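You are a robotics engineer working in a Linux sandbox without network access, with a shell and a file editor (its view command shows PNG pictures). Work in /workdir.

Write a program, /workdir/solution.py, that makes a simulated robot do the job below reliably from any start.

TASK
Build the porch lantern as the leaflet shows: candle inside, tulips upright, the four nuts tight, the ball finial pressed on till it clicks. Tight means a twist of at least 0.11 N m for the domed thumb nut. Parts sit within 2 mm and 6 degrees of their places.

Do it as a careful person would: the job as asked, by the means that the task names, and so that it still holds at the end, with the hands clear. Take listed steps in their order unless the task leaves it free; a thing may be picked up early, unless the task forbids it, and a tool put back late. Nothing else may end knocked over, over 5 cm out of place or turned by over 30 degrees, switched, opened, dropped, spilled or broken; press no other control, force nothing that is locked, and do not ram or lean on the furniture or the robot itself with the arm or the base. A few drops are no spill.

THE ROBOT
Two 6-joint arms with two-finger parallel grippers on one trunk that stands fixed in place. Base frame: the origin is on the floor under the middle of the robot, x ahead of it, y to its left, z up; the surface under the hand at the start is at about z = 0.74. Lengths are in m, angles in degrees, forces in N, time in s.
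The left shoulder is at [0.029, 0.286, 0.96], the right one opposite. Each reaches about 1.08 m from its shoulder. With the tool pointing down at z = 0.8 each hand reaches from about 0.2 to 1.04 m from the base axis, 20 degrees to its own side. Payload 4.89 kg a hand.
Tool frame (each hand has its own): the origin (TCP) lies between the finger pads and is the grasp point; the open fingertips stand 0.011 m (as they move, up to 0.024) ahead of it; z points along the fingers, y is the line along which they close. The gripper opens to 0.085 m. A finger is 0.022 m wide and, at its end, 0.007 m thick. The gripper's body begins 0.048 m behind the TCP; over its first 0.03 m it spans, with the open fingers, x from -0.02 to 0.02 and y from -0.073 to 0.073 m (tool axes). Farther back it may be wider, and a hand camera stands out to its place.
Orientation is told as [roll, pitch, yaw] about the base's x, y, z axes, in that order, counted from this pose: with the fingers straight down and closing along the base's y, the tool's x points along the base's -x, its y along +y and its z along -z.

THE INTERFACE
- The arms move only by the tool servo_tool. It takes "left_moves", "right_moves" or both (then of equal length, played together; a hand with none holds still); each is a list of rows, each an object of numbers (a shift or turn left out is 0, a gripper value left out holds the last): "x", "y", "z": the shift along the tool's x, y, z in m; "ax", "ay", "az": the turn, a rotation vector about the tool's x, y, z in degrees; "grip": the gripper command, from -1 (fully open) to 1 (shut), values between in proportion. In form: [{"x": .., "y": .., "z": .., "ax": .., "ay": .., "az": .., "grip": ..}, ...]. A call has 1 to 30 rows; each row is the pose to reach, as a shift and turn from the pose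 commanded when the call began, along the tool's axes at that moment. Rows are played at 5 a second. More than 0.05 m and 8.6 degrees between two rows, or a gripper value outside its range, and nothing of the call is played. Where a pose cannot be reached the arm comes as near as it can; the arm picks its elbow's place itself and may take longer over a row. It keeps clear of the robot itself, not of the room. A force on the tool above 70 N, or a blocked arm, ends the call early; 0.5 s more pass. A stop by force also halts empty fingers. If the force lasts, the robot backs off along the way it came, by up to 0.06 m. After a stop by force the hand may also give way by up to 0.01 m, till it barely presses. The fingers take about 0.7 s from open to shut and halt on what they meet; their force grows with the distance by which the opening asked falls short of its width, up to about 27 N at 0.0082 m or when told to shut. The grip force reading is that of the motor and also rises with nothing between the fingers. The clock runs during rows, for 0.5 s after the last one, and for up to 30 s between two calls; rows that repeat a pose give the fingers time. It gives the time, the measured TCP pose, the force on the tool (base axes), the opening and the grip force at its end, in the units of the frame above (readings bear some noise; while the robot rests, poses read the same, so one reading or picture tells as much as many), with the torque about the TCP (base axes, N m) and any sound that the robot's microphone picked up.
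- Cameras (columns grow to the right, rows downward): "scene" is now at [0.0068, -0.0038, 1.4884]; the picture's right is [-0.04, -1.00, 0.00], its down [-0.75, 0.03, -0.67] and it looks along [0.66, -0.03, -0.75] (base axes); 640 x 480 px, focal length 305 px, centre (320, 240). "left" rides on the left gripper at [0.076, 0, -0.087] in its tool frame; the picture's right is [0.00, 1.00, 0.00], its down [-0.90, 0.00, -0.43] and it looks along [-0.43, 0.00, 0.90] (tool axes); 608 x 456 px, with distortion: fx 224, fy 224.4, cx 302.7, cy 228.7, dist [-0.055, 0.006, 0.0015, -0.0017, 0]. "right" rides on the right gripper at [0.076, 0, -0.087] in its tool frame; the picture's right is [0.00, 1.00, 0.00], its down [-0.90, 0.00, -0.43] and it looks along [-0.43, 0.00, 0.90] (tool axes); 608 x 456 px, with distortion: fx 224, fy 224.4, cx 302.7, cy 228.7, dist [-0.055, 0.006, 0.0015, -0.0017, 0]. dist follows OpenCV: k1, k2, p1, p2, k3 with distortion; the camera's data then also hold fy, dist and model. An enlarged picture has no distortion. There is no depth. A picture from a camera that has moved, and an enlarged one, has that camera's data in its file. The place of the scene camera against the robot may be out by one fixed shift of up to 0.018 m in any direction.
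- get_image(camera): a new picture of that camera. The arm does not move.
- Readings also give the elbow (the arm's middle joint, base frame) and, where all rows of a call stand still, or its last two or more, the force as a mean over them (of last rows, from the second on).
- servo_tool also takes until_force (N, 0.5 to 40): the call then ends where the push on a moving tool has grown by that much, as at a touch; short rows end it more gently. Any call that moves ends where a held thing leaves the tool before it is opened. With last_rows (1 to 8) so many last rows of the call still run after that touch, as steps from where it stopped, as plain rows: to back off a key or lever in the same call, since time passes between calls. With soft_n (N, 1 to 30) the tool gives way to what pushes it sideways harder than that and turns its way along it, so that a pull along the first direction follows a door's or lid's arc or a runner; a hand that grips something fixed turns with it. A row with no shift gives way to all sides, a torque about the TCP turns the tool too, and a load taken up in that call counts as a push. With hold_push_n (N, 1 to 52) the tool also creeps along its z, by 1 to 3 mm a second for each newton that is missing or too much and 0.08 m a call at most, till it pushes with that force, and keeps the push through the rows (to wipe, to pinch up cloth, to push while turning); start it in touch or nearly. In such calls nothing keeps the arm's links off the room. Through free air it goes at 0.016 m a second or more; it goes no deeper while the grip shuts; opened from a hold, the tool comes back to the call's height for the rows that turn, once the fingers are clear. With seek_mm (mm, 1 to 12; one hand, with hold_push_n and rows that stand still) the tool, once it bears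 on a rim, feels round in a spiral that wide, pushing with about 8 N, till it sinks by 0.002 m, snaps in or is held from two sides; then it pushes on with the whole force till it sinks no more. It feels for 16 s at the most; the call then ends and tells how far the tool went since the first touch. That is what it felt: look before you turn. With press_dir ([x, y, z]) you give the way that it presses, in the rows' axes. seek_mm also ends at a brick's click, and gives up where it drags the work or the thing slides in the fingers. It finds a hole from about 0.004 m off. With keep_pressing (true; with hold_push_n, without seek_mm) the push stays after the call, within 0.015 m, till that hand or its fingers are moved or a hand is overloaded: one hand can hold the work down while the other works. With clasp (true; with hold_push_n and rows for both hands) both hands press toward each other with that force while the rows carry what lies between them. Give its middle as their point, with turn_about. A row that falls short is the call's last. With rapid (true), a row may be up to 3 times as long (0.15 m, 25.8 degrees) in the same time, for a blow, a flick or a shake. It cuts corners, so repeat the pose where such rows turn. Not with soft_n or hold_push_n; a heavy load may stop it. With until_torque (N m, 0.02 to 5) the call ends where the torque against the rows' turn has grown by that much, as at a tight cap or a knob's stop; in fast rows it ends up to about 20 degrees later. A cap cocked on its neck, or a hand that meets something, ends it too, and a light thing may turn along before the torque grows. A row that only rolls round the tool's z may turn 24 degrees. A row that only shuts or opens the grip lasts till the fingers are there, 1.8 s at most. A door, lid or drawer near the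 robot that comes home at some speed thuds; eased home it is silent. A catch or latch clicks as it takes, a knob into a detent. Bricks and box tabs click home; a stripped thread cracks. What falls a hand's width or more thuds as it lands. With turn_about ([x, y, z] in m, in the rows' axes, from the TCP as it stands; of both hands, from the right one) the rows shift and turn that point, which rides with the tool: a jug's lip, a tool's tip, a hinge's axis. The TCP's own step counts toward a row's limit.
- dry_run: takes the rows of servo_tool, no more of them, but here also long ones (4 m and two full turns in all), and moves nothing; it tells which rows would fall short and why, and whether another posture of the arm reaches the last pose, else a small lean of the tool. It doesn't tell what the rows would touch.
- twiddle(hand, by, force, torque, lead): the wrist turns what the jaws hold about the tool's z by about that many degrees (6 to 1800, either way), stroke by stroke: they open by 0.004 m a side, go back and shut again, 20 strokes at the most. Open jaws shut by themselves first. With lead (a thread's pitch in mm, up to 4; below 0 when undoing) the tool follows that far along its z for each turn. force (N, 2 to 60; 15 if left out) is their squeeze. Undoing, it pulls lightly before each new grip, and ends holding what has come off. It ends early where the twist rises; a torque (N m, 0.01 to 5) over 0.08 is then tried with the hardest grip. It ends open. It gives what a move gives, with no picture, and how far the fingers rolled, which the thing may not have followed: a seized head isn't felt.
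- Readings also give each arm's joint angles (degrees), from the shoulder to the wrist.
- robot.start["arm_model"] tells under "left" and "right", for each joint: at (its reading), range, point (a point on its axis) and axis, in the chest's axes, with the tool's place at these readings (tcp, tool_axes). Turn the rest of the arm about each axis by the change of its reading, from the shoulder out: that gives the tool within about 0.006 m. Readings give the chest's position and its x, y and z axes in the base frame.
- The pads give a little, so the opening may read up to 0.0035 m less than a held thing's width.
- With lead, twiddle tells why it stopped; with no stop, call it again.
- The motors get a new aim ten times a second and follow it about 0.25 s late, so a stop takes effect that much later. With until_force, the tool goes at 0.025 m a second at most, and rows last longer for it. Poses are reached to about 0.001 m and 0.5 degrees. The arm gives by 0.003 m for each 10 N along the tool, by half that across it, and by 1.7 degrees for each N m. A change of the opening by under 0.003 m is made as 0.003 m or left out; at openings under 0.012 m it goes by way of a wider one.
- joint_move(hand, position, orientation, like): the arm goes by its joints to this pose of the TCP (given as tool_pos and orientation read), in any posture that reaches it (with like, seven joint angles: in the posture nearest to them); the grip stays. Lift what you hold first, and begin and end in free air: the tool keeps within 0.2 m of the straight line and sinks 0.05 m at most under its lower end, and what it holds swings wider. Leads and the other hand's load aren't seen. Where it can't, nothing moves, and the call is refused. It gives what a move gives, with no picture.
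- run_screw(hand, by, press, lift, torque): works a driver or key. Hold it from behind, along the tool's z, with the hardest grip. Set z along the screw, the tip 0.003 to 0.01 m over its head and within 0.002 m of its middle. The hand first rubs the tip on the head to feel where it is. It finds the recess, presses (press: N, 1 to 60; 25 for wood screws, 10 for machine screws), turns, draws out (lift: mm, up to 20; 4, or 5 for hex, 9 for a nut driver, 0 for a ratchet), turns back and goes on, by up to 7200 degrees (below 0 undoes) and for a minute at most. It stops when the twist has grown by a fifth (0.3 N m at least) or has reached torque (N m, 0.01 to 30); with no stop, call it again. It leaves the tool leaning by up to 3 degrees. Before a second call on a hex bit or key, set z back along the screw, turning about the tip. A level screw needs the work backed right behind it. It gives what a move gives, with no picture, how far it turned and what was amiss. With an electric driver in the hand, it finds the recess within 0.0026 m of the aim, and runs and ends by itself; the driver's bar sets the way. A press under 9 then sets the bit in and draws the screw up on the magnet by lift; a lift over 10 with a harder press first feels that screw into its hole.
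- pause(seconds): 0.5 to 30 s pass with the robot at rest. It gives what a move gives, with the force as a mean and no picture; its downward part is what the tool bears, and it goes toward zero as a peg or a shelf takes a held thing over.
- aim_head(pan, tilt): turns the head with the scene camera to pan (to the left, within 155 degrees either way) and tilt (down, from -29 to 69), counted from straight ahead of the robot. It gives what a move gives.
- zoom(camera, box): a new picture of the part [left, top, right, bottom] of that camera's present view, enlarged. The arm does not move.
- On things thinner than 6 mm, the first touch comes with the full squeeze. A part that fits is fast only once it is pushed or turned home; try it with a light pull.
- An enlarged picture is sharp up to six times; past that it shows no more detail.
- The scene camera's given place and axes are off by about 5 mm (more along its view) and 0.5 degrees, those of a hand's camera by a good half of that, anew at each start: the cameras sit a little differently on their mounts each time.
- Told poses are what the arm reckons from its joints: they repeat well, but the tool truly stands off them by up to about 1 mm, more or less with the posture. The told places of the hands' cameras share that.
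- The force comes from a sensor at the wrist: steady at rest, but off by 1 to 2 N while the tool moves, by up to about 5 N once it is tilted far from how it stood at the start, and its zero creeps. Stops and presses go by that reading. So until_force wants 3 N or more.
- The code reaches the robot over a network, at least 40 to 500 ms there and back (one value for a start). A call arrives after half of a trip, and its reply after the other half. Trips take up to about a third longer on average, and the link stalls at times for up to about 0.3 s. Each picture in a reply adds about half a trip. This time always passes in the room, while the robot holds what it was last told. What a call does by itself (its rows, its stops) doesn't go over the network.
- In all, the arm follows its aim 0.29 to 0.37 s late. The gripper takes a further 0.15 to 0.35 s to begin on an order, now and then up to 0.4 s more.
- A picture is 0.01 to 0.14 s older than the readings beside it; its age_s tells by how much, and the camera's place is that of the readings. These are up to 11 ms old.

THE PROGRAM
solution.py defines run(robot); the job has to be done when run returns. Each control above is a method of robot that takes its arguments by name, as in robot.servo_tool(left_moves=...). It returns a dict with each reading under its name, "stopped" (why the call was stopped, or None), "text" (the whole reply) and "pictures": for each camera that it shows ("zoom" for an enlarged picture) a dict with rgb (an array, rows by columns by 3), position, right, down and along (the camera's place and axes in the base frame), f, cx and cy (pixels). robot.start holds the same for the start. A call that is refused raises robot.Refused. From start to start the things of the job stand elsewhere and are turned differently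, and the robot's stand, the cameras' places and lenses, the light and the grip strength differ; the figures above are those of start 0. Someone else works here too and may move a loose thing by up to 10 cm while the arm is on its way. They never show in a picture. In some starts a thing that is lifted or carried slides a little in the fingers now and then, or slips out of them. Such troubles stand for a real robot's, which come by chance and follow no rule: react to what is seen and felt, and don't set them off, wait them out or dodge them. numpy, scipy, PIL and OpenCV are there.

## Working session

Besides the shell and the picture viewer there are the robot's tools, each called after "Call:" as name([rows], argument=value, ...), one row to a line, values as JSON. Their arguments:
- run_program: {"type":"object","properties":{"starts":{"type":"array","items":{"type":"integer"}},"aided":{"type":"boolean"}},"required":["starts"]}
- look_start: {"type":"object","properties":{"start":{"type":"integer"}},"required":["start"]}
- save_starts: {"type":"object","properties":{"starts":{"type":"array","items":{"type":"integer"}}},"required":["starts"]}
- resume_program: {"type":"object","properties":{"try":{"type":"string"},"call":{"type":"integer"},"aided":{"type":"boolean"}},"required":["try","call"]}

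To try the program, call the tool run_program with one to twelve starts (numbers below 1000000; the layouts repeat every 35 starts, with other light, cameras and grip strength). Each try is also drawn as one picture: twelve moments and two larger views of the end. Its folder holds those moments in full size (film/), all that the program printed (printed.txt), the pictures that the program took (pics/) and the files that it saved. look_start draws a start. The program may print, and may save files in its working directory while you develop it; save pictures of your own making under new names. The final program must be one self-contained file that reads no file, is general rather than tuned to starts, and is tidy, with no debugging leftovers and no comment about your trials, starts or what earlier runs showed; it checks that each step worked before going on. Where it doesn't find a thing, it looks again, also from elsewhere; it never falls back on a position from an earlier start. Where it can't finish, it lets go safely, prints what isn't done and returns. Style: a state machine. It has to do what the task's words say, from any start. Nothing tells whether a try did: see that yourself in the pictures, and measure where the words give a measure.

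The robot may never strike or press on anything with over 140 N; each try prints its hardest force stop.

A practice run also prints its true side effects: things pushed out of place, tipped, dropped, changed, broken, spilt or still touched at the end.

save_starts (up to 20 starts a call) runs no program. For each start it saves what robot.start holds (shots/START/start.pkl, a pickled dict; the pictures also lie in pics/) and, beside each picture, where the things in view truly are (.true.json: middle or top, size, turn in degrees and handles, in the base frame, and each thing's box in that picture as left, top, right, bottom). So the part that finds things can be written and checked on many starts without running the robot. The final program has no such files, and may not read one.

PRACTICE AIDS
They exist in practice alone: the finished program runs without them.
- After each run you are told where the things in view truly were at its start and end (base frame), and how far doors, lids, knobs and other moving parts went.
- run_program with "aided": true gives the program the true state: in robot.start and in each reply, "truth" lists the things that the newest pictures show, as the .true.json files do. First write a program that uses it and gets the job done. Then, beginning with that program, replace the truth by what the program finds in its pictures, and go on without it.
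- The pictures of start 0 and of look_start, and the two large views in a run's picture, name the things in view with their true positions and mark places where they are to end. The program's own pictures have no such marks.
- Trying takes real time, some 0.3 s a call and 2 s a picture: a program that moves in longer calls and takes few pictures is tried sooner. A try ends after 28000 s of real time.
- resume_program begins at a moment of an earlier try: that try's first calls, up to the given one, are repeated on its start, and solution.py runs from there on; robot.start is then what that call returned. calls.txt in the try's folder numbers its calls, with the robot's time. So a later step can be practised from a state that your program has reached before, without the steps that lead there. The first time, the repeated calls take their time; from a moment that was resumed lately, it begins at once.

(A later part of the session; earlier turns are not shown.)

```bash
cd /workdir && cat src/h_job.py
```

```text
# ---------------------------------------------------------------- the job

TOUCH, FIRM = 4.0, 10.0     # N
PRESS = 32.0                # N, the most that the finial is pressed with
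PITCH = 0.8                 # of the rods' thread
TIGHT, UTMOST = 0.13, 0.2   # N m: the twist that a nut has to stand, and more than the fingers can give
SETBACKS = 8                # that are put up with for one place of the lantern
FEELERS = np.array([(0, 0), (0, 0), (1, 0), (-1, 0), (0, 1), (0, -1), (1.8, 0), (-1.8, 0)])    # along the tool's x and y


class Job:
    """The state machine. Each state is a method that returns the next one, or None at the end."""

    def __init__(self, robot):
        self.station = Station(robot)
        self.bench = self.station.bench
        self.steps = leaflet_order()
        self.slot = self.plan = None
        self.setbacks = 0       # troubles since a part was last fitted
        self.misses = 0         # times that the held part has missed its place
        self.hunts = 0          # searches since a part was last lost or fitted
        self.proud = 0.0        # how far over its seat the part at hand was last seen
        self.fast = False       # whether the nut at hand is tight, or the finial has clicked

    def advance(self, state):
        try:
            return state()
        except Trouble as trouble:
            log(f"{state.__name__}: {trouble}")
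            self.setbacks += 1
            if state in (self.abort, self.finish):
                return self.report
            return self.abort if self.setbacks > SETBACKS + 3 else self.recover

    @property
    def arm(self):
        return self.plan.arm

    @property
    def held(self):
        """The part in the hand, where it is now."""
        return Thing(self.arm.held.shape, self.arm.T @ self.arm.held.T)

    def survey(self):
        self.station.find_mat()
        self.station.survey()
        return self.choose

    def choose(self):
        """Picks the next place to fill, and the part that is handiest for it."""
        self.steps = [step for step in self.steps if step]
        if not self.steps or self.setbacks > SETBACKS:
            return self.finish
        self.slot = max(self.steps[0], key=lambda slot: (self.bench.base @ slot.T)[0, 3])
        things = [thing for thing in self.bench.loose if thing.shape is self.slot.shape]
        if self.bench.lost or not things:
            return self.hunt
        plans = [Planner(self.station, thing).plan(self.station.arms, self.slot) for thing in things]
        if not any(plans):
            self.station.unbar()
            raise Trouble(f"no way to take a {self.slot.shape.name}")
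        self.plan, self.misses = max(filter(None, plans), key=lambda plan: plan.worth), 0
        return self.locate

    def hunt(self):
        """Looks for missing parts: round where they were last seen, and then all over the bench."""
        station, bench = self.station, self.bench
        if bench.lost:
            spot = bench.lost.pop().middle * (1, 1, 0) + bench.mat[2, 3] * Z
            views = station.overviews(spot, 190, (0, 110 * np.sign(spot[1] - bench.base[1, 3])))
            places = lambda shape: bench.around(spot, 150, step_for(shape))
        else:
            self.hunts += 1
            if self.hunts > 3:
                return self.finish
            yaw = (0, 100, -100)[self.hunts - 1]
            views = [view for x, y in itertools.product((-90, 90), (-330, -110, 110, 330))
                     for view in station.overviews(apply(bench.mat, (x, y, 0)), 170, (yaw,))]
            places = lambda shape: bench.everywhere(step_for(shape), 120)
        bench.verify(views)
        for fallen, shape in itertools.product((False, True), KIT):
            if views and bench.missing(shape) and not (fallen and shape in SMALL):
                bench.search(views, shape, places(shape), step_for(shape), bench.missing(shape), fallen)
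        bench.lost = [thing for thing in bench.lost if bench.missing(thing.shape)]
        return self.choose

    def locate(self):
        """Measures the part with the hand that is to take it: from above, and then from just before it."""
        station, arm, thing = self.station, self.station.employ(self.arm), self.plan.thing
        yaw = yaw_of(thing.T @ self.plan.grip.T) + 180 - yaw_of(self.bench.mat)
        views = [station.peer(arm, thing, yaw)]
        station.measure(views, thing)
        plan = Planner(station, thing).plan([arm], self.slot)
        if plan is None:
            raise Trouble(f"no way to take the {thing.shape.name}")
        self.plan, take = plan, thing.T @ plan.grip.T
        note("plan", "fit" if plan.slot else "stage", desc(plan.grip.T), desc(take), plan.worth)
        arm.set_opening(plan.grip.gape)
        station.travel(arm, moved(take, z=-BACK))
        views.append(arm.look(around(thing, 10)))
        planned = thing.T
        station.measure(views, thing)
        if not thing.shape.spin:
            thing.T = pose(thing.T[:3, 3], swing(planned[:3, 2], thing.T[:3, 2]) @ planned[:3, :3])
        distance, angle = gap(take, thing.T @ plan.grip.T)
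        if distance > 5 or angle > 12:
            raise Trouble(f"the {thing.shape.name} has shifted")
        return self.grasp

    def grasp(self):
        arm, thing, grip = self.arm, self.plan.thing, self.plan.grip
        take = thing.T @ grip.T
        arm.settle(moved(take, z=-BACK), 0.8)
        if arm.play(arm.line(moved(take, z=-4), 4.5) + arm.line(take, 1.5, moved(take, z=-4)) + [take], until_force=TOUCH):
            note("met", desc(inverse(take) @ arm.T))
            if gap(arm.T, take)[0] > 2.5:
                arm.barred.append(take)
                raise Trouble(f"the fingers met something on the way to the {thing.shape.name}")
        arm.shut_on(grip.width)
        note("grasp", arm.read("grip_force"), arm.opening, grip.width, arm.force, desc(inverse(take) @ arm.T))
        if not self.gripping():
            raise Trouble(f"the fingers missed the {thing.shape.name}")
        self.bench.loose.remove(thing)
        arm.held = Thing(thing.shape, inverse(arm.T) @ thing.T)
        arm.go(shifted(arm.T, 30 * Z), 10)
        self.station.measure_held(arm)
        return self.carry if self.plan.slot else self.set_down

    def gripping(self):
        return -3.5 < self.arm.opening - self.plan.grip.width < 2.5

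    def planner(self):
        """A planner for the part in the hand, and the grip that it now has."""
        return Planner(self.station, self.held), Grip(inverse(self.arm.held.T), self.plan.grip.width, self.plan.grip.gape)

    def carry(self):
        (planner, grip), slot = self.planner(), self.slot
        puts = planner.puts(self.arm, grip, spun(slot.shape, self.bench.base @ slot.T))
        if not puts:
            raise Trouble(f"no way to put the {slot.shape.name}")
        self.plan.goal = inverse(self.bench.base) @ puts[0][1]
        clear = self.bench.skyline() - (self.bench.base @ slot.T)[2, 3]
        if not self.station.try_travel(self.arm, self.over_seat(clear + 28)):
            self.station.travel(self.arm, self.over_seat(clear + 15))
        return self.align

    def over_seat(self, height):
        """The tool pose that has the held part at a height over its seat."""
        feeler = self.arm.T[:3, :2] @ FEELERS[self.misses % len(FEELERS)] * (1, 1, 0)
        return shifted(self.bench.base @ self.plan.goal, height * Z + feeler) @ inverse(self.arm.held.T)

    def height(self):
        return float(self.held.T[2, 3] - (self.bench.base @ self.slot.T)[2, 3])

    def align(self):
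        """Looks at the part and its place together, until the part hangs right over it."""
        arm, slot = self.arm, self.slot
        for _ in range(5):
            self.station.measure_both(arm, slot.T[:3, 3] + slot.entry * Z)
            goal, over = self.over_seat(slot.entry + 5), self.height() - slot.entry
            aside, angle = norm((self.held.T - goal @ arm.held.T)[:2, 3]), gap(arm.T, goal)[1]
            note("align", aside, angle, over)
            if over > 50:
                arm.settle(self.over_seat(self.height()), 1.5)
                arm.go(self.over_seat(slot.entry + 25), 12)
                continue
            if over < 3:
                arm.go(shifted(arm.T, (6 - over) * Z))
            arm.settle(goal, 0.4)
            if aside < 2.5 and angle < 1.5:
                return self.insert
        raise Trouble(f"the {slot.shape.name} could not be lined up")

    def lower(self, force, *stretches):
        """Lowers the held part through (height over its seat, step) till it meets a force; tells whether it did."""
        poses, start = [], self.arm.T
        for height, step in stretches:
            if self.over_seat(height)[2, 3] < start[2, 3]:
                poses += self.arm.line(self.over_seat(height), step, start)
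                start = poses[-1]
        stop = self.arm.play(poses + [start], until_force=force)
        note("lower", bool(stop), round(self.height(), 2), self.arm.force, self.arm.read("torque"))
        if not self.gripping():
            raise Trouble(f"the {self.slot.shape.name} has slipped from the fingers")
        return bool(stop)

    def insert(self):
        """Feels the part into its place; if it lands on a rim, it goes up again to be lined up anew."""
        slot = self.slot
        self.arm.heard, self.fast, engaged = "", False, slot.entry - 12
        if engaged > 6:
            if not self.lower(TOUCH, (engaged, 1.6)) or self.height() < engaged + 6:
                for _ in range(3):
                    if self.height() > slot.sunk:
                        self.lower(FIRM, (5, 5.0), (-4, 1.5))
        else:
            self.lower(TOUCH, (-4, 1.2))
        if self.height() > slot.sunk:
            return self.missed
        return {NUT: self.run_down, FINIAL: self.press}.get(slot.shape, self.release)

    def missed(self):
        arm, slot = self.arm, self.slot
        self.misses += 1
        if self.misses % len(FEELERS) == 0:
            raise Trouble(f"the {slot.shape.name} sticks {self.height():.1f} mm over its seat")
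        arm.go(shifted(arm.T, (slot.entry + 8 - self.height()) * Z), 8)
        return self.align

    def twist(self, angle, torque, lead=0.0):
        """Turns the nut between the fingers, and tells whether it has stood the torque."""
        reply = self.arm.call("twiddle", hand=self.arm.side, by=angle, force=27, torque=torque, lead=lead)
        note("twiddle", angle, torque, reply["fingers rolled"], reply["strokes"], reply["stopped"], nut_truth(self))
        return "torque asked" in (reply["stopped"] or "")

    def run_down(self):
        """Runs the nut down its rod, until it bears on the frame."""
        self.arm.held = None
        for _ in range(4):
            if self.twist(1800, TIGHT, PITCH):
                break
        return self.release

    def tighten(self):
        """Gives the nut all that the fingers can, and then proves that it is tight."""
        self.straddle(0.0)
        for _ in range(2):
            self.twist(25, UTMOST)
        self.fast = self.twist(15, TIGHT)
        self.setbacks += not self.fast
        return self.release

    def ease_off(self):
        """Turns a nut that has stuck high on its rod back a little, to run it down anew."""
        self.setbacks += 1
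        self.straddle(self.proud)
        self.twist(-200, UTMOST, -PITCH)
        return self.run_down

    def straddle(self, height):
        """Brings the open fingers round the nut on its rod, closing across the lantern's diagonal if they can."""
        arm, seat = self.arm, shifted(self.bench.base @ self.slot.T, height * Z)
        grip = grips(Thing(NUT, seat), [0], seat[2, 3])[0].T
        takes = [seat @ level(0, 0, 0, yaw) @ grip for yaw in (45, 225, 135, 315)]
        for take in sorted(takes[:2], key=lambda T: gap(T, arm.T)[1]) + takes[2:]:
            solved = arm.chain.solve(take)
            if solved and arm.chain.allows(solved[0], 8.0) and abs(solved[0][5]) < 135 and self.station.try_travel(arm, shifted(take, 36 * Z)):
                self.station.find_lantern(arm, self.slot)
                take = shifted(take, (self.bench.base @ self.slot.T - seat)[:3, 3] * (1, 1, 0))
                arm.settle(shifted(take, 20 * Z), 0.4)
                if not arm.play(arm.line(take, 3.0) + [take], until_force=TOUCH):
                    return
        raise Trouble("no way to get round the nut")

    def press(self):
        """Pushes the finial on, as far as the fingers' hold on it allows."""
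        self.lower(PRESS, (-6, 0.6))
        self.fast = self.arm.clicked
        return self.release

    def push_home(self):
        """Presses on the finial with the shut fingers till it clicks."""
        arm, seat = self.arm, self.bench.base @ self.slot.T
        crown = Thing(FINIAL, seat).top
        axes = swing(arm.T[:3, 2], -Z) @ arm.T[:3, :3]
        at = lambda height: pose((*seat[:2, 3], crown + fingertip(0) + height), axes)
        arm.set_opening(0)
        self.station.travel(arm, at(22))
        arm.settle(at(14), 0.6)
        pressed = arm.play(arm.line(at(-14), 1.0), until_force=PRESS)
        note("push", pressed, arm.heard, arm.T[2, 3] - at(0)[2, 3])
        self.fast = arm.clicked or bool(pressed)
        self.setbacks += not self.fast
        arm.go(at(25), 8)
        return self.release

    def let_go(self):
        arm = self.arm
        arm.set_opening(self.plan.grip.gape)
        arm.held = None
        arm.go(shifted(arm.T, 50 * Z), 12)

    def release(self):
        self.let_go()
        return self.check

    def check(self):
        """Looks whether the part sits in its place; if it doesn't, it is taken anew."""
        bench, slot, shape = self.bench, self.slot, self.slot.shape
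        best = self.station.measure_fitted(self.arm, slot)
        off = inverse(bench.base @ slot.T) @ best.T
        self.proud, in_line = off[2, 3], norm(off[:2, 3]) < 3.0 and angle_between(off[:3, 2], Z) < 5
        if best.merit < 0.3:
            bench.lose(Thing(shape, bench.base @ slot.T))
            raise Trouble(f"the {shape.name} is not in its place")
        if shape in SMALL and in_line and self.proud < slot.sunk and not self.fast:
            if self.setbacks > SETBACKS:
                return self.finish
            return self.push_home if shape is FINIAL else self.tighten if self.proud < 2.0 else self.ease_off
        if not in_line or self.proud > 3.5:
            bench.add(shape, best.T)
            raise Trouble(f"the {shape.name} does not sit right")
        bench.fitted.append(Thing(shape, slot.T))
        self.steps[0].remove(slot)
        self.setbacks = self.hunts = 0
        self.station.unbar()
        log(f"fitted a {shape.name}")
        return self.choose

    def set_down(self):
        """Leaves the held part on a free spot of the mat, to be taken anew."""
        arm, goal = self.arm, self.plan.goal
        above = lambda height: shifted(goal, height * Z) @ inverse(arm.held.T)
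        self.station.travel(arm, above(25))
        self.station.measure_held(arm)
        arm.go(above(6), 8)
        stop = arm.play(arm.line(above(-3), 0.8), until_force=3.0)
        note("down", stop, self.held.bottom - self.bench.mat[2, 3], arm.force)
        self.bench.add(arm.held.shape, unspun(arm.held.shape, goal))
        self.let_go()
        return self.choose

    def recover(self):
        """Brings the working hand up and clear, and looks at what has become of things."""
        station, bench = self.station, self.bench
        if not bench.surveyed:
            return self.survey
        if self.plan is None:
            return self.choose
        arm, spot = self.arm, self.plan.thing.middle
        if arm.held and self.gripping():
            return self.retry
        if arm.held:
            spot = self.held.middle
            bench.lose(self.held)
            arm.held = None
        if arm.T[2, 3] < bench.skyline() + 40:
            arm.set_opening(max(arm.opening, self.plan.grip.gape))
            arm.play(arm.line(shifted(arm.T, (bench.skyline() + 45 - arm.T[2, 3]) * Z), 12))
        self.plan = None
        if not bench.lost:
            bench.verify(station.overviews(spot * (1, 1, 0) + bench.mat[2, 3] * Z, 190, (0,)))
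        return self.choose

    def retry(self):
        """Goes on with a part that is still in the hand, or else sets it down."""
        arm, bench = self.arm, self.bench
        arm.go(shifted(arm.T, max(bench.skyline() + 30 - self.held.bottom, 5) * Z), 8)
        if self.plan.slot and self.setbacks % 2 and self.setbacks <= SETBACKS:
            view = arm.look(apply(bench.base, rectangle(200, 200, 0)))
            view.blockers.append((arm.held.shape.solids, self.held.T, 2.0))
            bench.verify([view])
            return self.carry
        planner, grip = self.planner()
        put = planner.setting_down(arm, grip, 0.0) or planner.setting_down(arm, grip, LYING.get(arm.held.shape, 90.0))
        if put is None:
            raise Trouble(f"no room to set the {arm.held.shape.name} down")
        self.plan.goal, self.plan.slot = put[1], None
        return self.set_down

    def abort(self):
        """Lowers whatever is still in a hand till it rests on something, and lets it go."""
        for arm in self.station.arms:
            if arm.held:
                floor = shifted(arm.T, (self.bench.mat[2, 3] - MAT_THICKNESS - Thing(arm.held.shape, arm.T @ arm.held.T).bottom) * Z)
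                arm.play(arm.line(floor, 4.0), until_force=TOUCH)
                self.let_go()
        return self.finish

    def finish(self):
        for arm in self.station.arms if self.bench.mat is not None else ():
            self.station.park(arm)
        return self.report

    def report(self):
        undone = [slot.shape.name for step in self.steps for slot in step]
        log("not done: " + ", ".join(undone) if undone else "the lantern is built")


def run(robot):
    job = Job(robot)
    state = job.survey
    while state:
        state = job.advance(state)
```

```bash
cd /workdir && cat src/0_head.py src/a_geometry.py src/b_shapes.py
```

```text
"""Builds the porch lantern. Lengths are in mm and angles in degrees, except at the robot's interface."""

import itertools
import math
from dataclasses import dataclass, field
from functools import cached_property, lru_cache

import cv2
import numpy as np
from scipy.spatial import ConvexHull
from scipy.spatial.transform import Rotation


def log(text):
    print(text)
# ---------------------------------------------------------------- geometry (mm, degrees)

X, Y, Z = np.eye(3)


def turn(axis, angle=1.0):
    """Rotation matrix for a turn about an axis, by the angle times the axis' length."""
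    return cv2.Rodrigues(np.radians(np.asarray(axis, float) * angle))[0]


def pose(place=(0, 0, 0), axes=None):
    out = np.eye(4)
    out[:3, 3] = place
    if axes is not None:
        out[:3, :3] = axes
    return out


def level(x, y, z, yaw=0.0):
    return pose((x, y, z), turn(Z, yaw))


def inverse(T):
    return pose(-T[:3, :3].T @ T[:3, 3], T[:3, :3].T)


def apply(T, points):
    return np.asarray(points, float) @ T[:3, :3].T + T[:3, 3]


def shifted(T, shift):
    return pose(T[:3, 3] + shift, T[:3, :3])


def moved(T, x=0.0, y=0.0, z=0.0):
    """The pose shifted along its own axes."""
    return T @ pose((x, y, z))


def unit(v):
    v = np.asarray(v, float)
    return v / np.sqrt((v * v).sum(axis=-1, keepdims=True) + 1e-24)


def norm(v):
    return math.hypot(*v)


def cross(a, b):
    return np.array([a[1] * b[2] - a[2] * b[1], a[2] * b[0] - a[0] * b[2], a[0] * b[1] - a[1] * b[0]], float)


def rotvec(R):
    return Rotation.from_matrix(R).as_rotvec(degrees=True)


def angle_between(a, b):
    return math.degrees(math.atan2(norm(cross(a, b)), np.dot(a, b)))


def signed_angle(a, b, axis):
    """The turn about a unit axis that brings a in line with b."""
    return math.degrees(math.atan2(cross(a, b) @ axis, a @ b - (a @ axis) * (b @ axis)))


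def yaw_of(T):
    return float(np.degrees(np.arctan2(T[1, 0], T[0, 0])))


def wrap(angle, period=360.0):
    return (angle + period / 2) % period - period / 2


def swing(a, b):
    """The smallest rotation that takes direction a to direction b."""
    axis = cross(a, b)
    if norm(axis) < 1e-9:
        axis = cross(a, X if abs(unit(a)[0]) < 0.9 else Y)
    return turn(axis, angle_between(a, b) / norm(axis))


def blend(A, B, share):
    step = rotvec(B[:3, :3] @ A[:3, :3].T)
    return pose(A[:3, 3] + share * (B[:3, 3] - A[:3, 3]), turn(step, share) @ A[:3, :3])


def gap(A, B):
    """Distance and angle between two poses."""
    return norm(A[:3, 3] - B[:3, 3]), norm(rotvec(A[:3, :3].T @ B[:3, :3]))


def rectangle(hx, hy, z, centre=(0, 0)):
    return np.array([(centre[0] + sx * hx, centre[1] + sy * hy, z)
                     for sx, sy in ((1, 1), (-1, 1), (-1, -1), (1, -1))], float)


def circle(r, z, centre=(0, 0), count=16):
    a = np.arange(count) * 2 * np.pi / count
    return np.c_[centre[0] + r * np.cos(a), centre[1] + r * np.sin(a), np.full(count, float(z))]


class Solid:
    """A convex body."""

    def __init__(self, corners):
        self.corners = np.asarray(corners, float)
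        planes = ConvexHull(self.corners).equations
        self.planes = planes[np.unique(planes.round(5), axis=0, return_index=True)[1]]

    def distance(self, points):
        """Distance of points from the body: exact over its faces, too small near its edges."""
        return (points @ self.planes[:, :3].T + self.planes[:, 3]).max(axis=-1)

    def hides(self, points, eye, grow):
        """Which points the body, grown by a margin, hides from the eye."""
        start = points @ self.planes[:, :3].T + self.planes[:, 3] - grow
        slope = (eye - points) @ self.planes[:, :3].T
        slope[np.abs(slope) < 1e-9] = 1e-9
        cross = -start / slope
        enter = np.where(slope < 0, cross, 0).max(axis=1)
        leave = np.where(slope > 0, cross, 1).min(axis=1)
        return np.maximum(enter, 0) < np.minimum(leave, 1)


def box(xs, ys, zs):
    return Solid([(x, y, z) for x in xs for y in ys for z in zs])


class Bodies:
    """Convex bodies put in their places, for measuring clearances; with a sweep, all the space that they pass through."""

    def __init__(self, placed, sweep=None):
        self.items = [(apply(T, s.corners), s.planes[:, :3] @ T[:3, :3].T, T[:3, :3].T)
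                      for solids, T in placed for s in solids]
        if sweep is not None:
            self.items = [(np.concatenate([corners, corners + sweep]), faces, np.concatenate([axes, [unit(sweep)]]))
                          for corners, faces, axes in self.items]
        self.low = np.array([c.min(axis=0) for c, _, _ in self.items]).reshape(-1, 3)
        self.high = np.array([c.max(axis=0) for c, _, _ in self.items]).reshape(-1, 3)

    def clearance(self, other, enough, least=-np.inf):
        """The smallest gap to the other bodies (negative in overlap), told up to `enough`."""
        rough = np.maximum(self.low[:, None] - other.high, other.low - self.high[:, None]).max(axis=2)
        best = enough
        for flat in np.argsort(rough, axis=None):
            i, j = divmod(flat, len(other.items))
            if rough[i, j] >= best or best < least:
                break
            (a, a_faces, a_axes), (b, b_faces, b_axes) = self.items[i], other.items[j]
            p, q = a_axes[:, None], np.concatenate([b_axes, a_axes[3:]])
            across = (p[..., (1, 2, 0)] * q[:, (2, 0, 1)] - p[..., (2, 0, 1)] * q[:, (1, 2, 0)]).reshape(-1, 3)
            across = across[(across * across).sum(axis=1) > 0.002]
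            axes = np.concatenate([a_faces, b_faces, unit(across), [unit(a.mean(axis=0) - b.mean(axis=0))]]).T
            on_a, on_b = a @ axes, b @ axes
            apart = np.maximum(on_a.min(axis=0) - on_b.max(axis=0), on_b.min(axis=0) - on_a.max(axis=0))
            best = min(best, max(apart.max(), rough[i, j]))
        return best

# ---------------------------------------------------------------- the parts of the kit

class Shape:
    """Edges, outlines and convex bodies of a part; its origin is the middle of its foot, z is up."""

    def __init__(self, name, colour, spin, shade=1.0):
        self.name = name
        self.colour = colour
        self.spin = spin        # the turn about z after which it looks the same; 0 if round
        self.shade = shade      # how much a change of brightness counts as an edge
        self.points, self.tangents = np.zeros((0, 3)), np.zeros((0, 3))
        self.flanks, self.balls, self.solids = [], [], []

    def edge(self, points, tangents):
        self.points = np.r_[self.points, points]
        self.tangents = np.r_[self.tangents, np.broadcast_to(unit(tangents), points.shape)]

    def line(self, a, b, step):
        a, b = np.array(a, float), np.array(b, float)
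        count = max(1, round(norm(b - a) / step))
        self.edge(a + np.outer((np.arange(count) + 0.5) / count, b - a), b - a)

    def loop(self, corners, step):
        for a, b in zip(corners, np.roll(corners, -1, axis=0)):
            self.line(a, b, step)

    def struts(self, lower, upper, step):
        for a, b in zip(lower, upper):
            self.line(a, b, step)

    def ring(self, r, z, count, centre=(0, 0)):
        self.edge(circle(r, z, centre, count), np.cross(Z, circle(1, 0, count=count)))

    def drum(self, r0, z0, r1, z1, count, centre=(0, 0)):
        """A cylinder or cone: a body with `count` samples on each side of its outline."""
        share = (np.arange(count) + 0.5) / max(count, 1)
        for s in share:
            self.flanks.append((*centre, r0 + s * (r1 - r0), z0 + s * (z1 - z0), r1 - r0, z1 - z0))
        self.solids.append(Solid(np.r_[circle(r0, z0, centre), circle(r1, z1, centre)]))

    def ball(self, r, z):
        self.balls.append((r, z))
        rings = [circle(r * np.cos(a), z + r * np.sin(a), count=10) for a in np.radians([-75, -38, 0, 38, 75])]
        self.solids.append(Solid(np.concatenate(rings)))

    def samples(self, eye):
        """Points and tangents on all edges and on the outline as seen from the eye."""
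        points, tangents = [self.points], [self.tangents]
        if self.flanks:
            cx, cy, r, z, dr, dz = np.array(self.flanks).T
            reach = np.maximum(np.hypot(eye[0] - cx, eye[1] - cy), 1e-6)
            cosine = (r + dr / dz * (eye[2] - z)) / reach
            for side in (-1, 1):
                a = np.arctan2(eye[1] - cy, eye[0] - cx) + side * np.arccos(np.clip(cosine, -1, 1))
                seen = np.abs(cosine) < 0.98
                points.append(np.c_[cx + r * np.cos(a), cy + r * np.sin(a), z][seen])
                tangents.append(unit(np.c_[dr * np.cos(a), dr * np.sin(a), dz])[seen])
        for r, z in self.balls:
            ray = eye - z * Z
            axes, ring = swing(Z, ray), circle(1, 0, count=36)
            near = r * r / norm(ray)
            points.append(z * Z + (ring * np.sqrt(r * r - near * near) + near * Z) @ axes.T)
            tangents.append(np.cross(Z, ring) @ axes.T)
        return np.concatenate(points), np.concatenate(tangents)

    def add(self, other, T):
        """Takes in another part that stands upright at T."""
        self.edge(apply(T, other.points), other.tangents @ T[:3, :3].T)
        for cx, cy, r, z, dr, dz in other.flanks:
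            self.flanks.append((*apply(T, (cx, cy, 0))[:2], r, z + T[2, 3], dr, dz))
        self.solids += [Solid(apply(T, solid.corners)) for solid in other.solids]

    @cached_property
    def filling(self):
        """Points spread through the part's volume."""
        low, high = self.corners.min(axis=0), self.corners.max(axis=0)
        points = low + (high - low) * (np.outer(np.arange(1, 2000), (0.8191725, 0.6710436, 0.5497005)) % 1)
        return points[np.min([solid.distance(points) for solid in self.solids], axis=0) < -0.5][:60]

    @cached_property
    def corners(self):
        return np.concatenate([solid.corners for solid in self.solids])

    @cached_property
    def middle(self):
        return (self.corners.min(axis=0) + self.corners.max(axis=0)) / 2

    @cached_property
    def radius(self):
        return float(np.linalg.norm(self.corners - self.middle, axis=1).max())


MAT_HALF, MAT_THICKNESS = (154.5, 380.0), 8.0
RODS = rectangle(50, 50, 0)[:, :2]
PLATE, RECESS, ROD_TOP = 21.2, 3.0, 158.0
POST_LENGTH, PANEL_HEIGHT, FRAME_THICKNESS = 120.0, 116.0, 10.0


def make_base():
    s = Shape("base", "wood", 90)
    s.loop(rectangle(66.85, 66.85, PLATE), 5)
    s.loop(rectangle(67, 67, 3), 10)
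    s.ring(22.85, PLATE, 28)
    s.solids.append(box((-67, 67), (-67, 67), (0, PLATE)))
    for rod in RODS:
        s.loop(rectangle(11.55, 11.55, PLATE, rod), 8)
        s.drum(2.4, PLATE, 2.4, ROD_TOP - 1, 16, rod)
    return s


def make_holder():
    s = Shape("holder", "brass", 0, shade=0.5)
    s.ring(21.9, 17.7, 48)
    s.ring(20.3, 17.7, 24)
    s.ring(21.9, 0.7, 48)
    s.drum(21.9, 0, 21.9, 17.7, 5)
    return s


def make_candle():
    s = Shape("candle", "wax", 0)
    s.ring(19, 1, 40)
    s.ring(19, 43, 40)
    s.ring(17.1, 45, 24)
    s.drum(19, 1, 19, 43, 12)
    s.drum(19, 43, 17.1, 45, 0)
    s.drum(3.6, 45, 3, 63, 0)
    return s


def make_post():
    """Its grooves open toward -x and -y."""
    s = Shape("post", "walnut", 360)
    h, g, d = 10.85, 3.1, 5.8
    for k, z, step in ((10.6, POST_LENGTH, 1.7), (h, 0.4, 2.7)):
        section = np.array([(k, k), (-k, k), (-k, g), (-d, g), (-d, -g), (-k, -g), (-k, -k),
                            (-g, -k), (-g, -d), (g, -d), (g, -k), (k, -k)])
        s.loop(np.c_[section, np.full(len(section), z)], step)
    s.ring(3.1, POST_LENGTH, 12)
    s.struts(rectangle(h, h, 0), rectangle(h, h, POST_LENGTH), 7)
    s.solids.append(box((-h, h), (-h, h), (0.4, POST_LENGTH)))
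    return s


def make_panel():
    """Its faces look along y."""
    s = Shape("panel", "wood", 180)
    s.loop(rectangle(43.5, 2.6, PANEL_HEIGHT), 3)
    s.loop(rectangle(43.5, 2.6, 0), 6)
    s.struts(rectangle(43.5, 2.6, 0), rectangle(43.5, 2.6, PANEL_HEIGHT), 7)
    s.solids.append(box((-43.5, 43.5), (-2.6, 2.6), (0, PANEL_HEIGHT)))
    return s


def make_frame():
    s = Shape("frame", "wood", 90)
    s.loop(rectangle(66.85, 66.85, FRAME_THICKNESS), 5)
    s.loop(rectangle(32, 32, FRAME_THICKNESS), 5)
    s.loop(rectangle(67, 67, 0), 10)
    s.loop(rectangle(32, 32, 0), 10)
    for rod in RODS:
        s.ring(3.2, FRAME_THICKNESS, 10, rod)
    for side in ((32, 67), (-67, -32)):
        s.solids += [box(side, (-67, 67), (0, FRAME_THICKNESS)), box((-67, 67), side, (0, FRAME_THICKNESS))]
    return s


def make_nut():
    s = Shape("nut", "brass", 0, shade=0.25)
    s.ring(8.1, 0, 32)
    s.ring(8.1, 14.5, 16)
    s.ring(5.9, 18.9, 28)
    s.drum(8.1, 0, 8.1, 14.5, 12)
    s.drum(7.3, 14.5, 5.9, 18.9, 4)
    s.drum(5.0, 18.9, 1.0, 20.6, 0)
    return s


def make_roof():
    s = Shape("roof", "green", 90)
    s.loop(rectangle(38.9, 38.9, 8), 4)
    s.loop(rectangle(38.9, 38.9, 12.2), 4)
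    s.struts(rectangle(38.9, 38.9, 12.2), rectangle(10.9, 10.9, 39.2), 6)
    s.ring(8.95, 53.2, 24)
    s.drum(8.95, 39.2, 8.95, 53.2, 5)
    s.drum(2.9, 53.2, 2.9, 62, 4)
    s.solids.append(Solid(np.r_[rectangle(38.9, 38.9, 8), rectangle(38.9, 38.9, 12.2), rectangle(10.9, 10.9, 39.2)]))
    s.solids.append(box((-31.3, 31.3), (-31.3, 31.3), (0, 8)))
    return s


def make_finial():
    s = Shape("finial", "brass", 0, shade=0.25)
    s.ring(8.4, 0, 32)
    s.ring(8.4, 9.3, 16)
    s.drum(8.4, 0, 8.4, 9.3, 8)
    s.ball(10.5, 18.5)
    return s


def make_mat():
    """Its origin is the middle of its top."""
    s = Shape("mat", "blue", 180, shade=0.3)
    s.loop(rectangle(*MAT_HALF, 0), 12)
    s.solids.append(box((-MAT_HALF[0], MAT_HALF[0]), (-MAT_HALF[1], MAT_HALF[1]), (-MAT_THICKNESS, 0)))
    return s


def make_leaflet():
    """A tent card; its origin is the middle of its front edge."""
    s = Shape("leaflet", "paper", 360)
    face = np.array([(0, 210, 0), (140, 210, 262), (140, -210, 262), (0, -210, 0)], float)
    s.loop(face, 12)
    s.solids.append(Solid(np.r_[face, face + 6 * X]))
    return s


MAT, LEAFLET = make_mat(), make_leaflet()
PANEL_RACK = [box((-36, 36), (-12, -3), (0, 16)), box((-36, 36), (3, 12), (0, 16))]
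POST_PEG = [box((-3, 3), (-3, 3), (0, 18))]
FRAME_RESTS = [box((-58, -42), (-42, 42), (-12, 0)), box((42, 58), (-42, 42), (-12, 0))]
BASE, HOLDER, CANDLE, POST, PANEL = make_base(), make_holder(), make_candle(), make_post(), make_panel()
FRAME, NUT, ROOF, FINIAL = make_frame(), make_nut(), make_roof(), make_finial()
```

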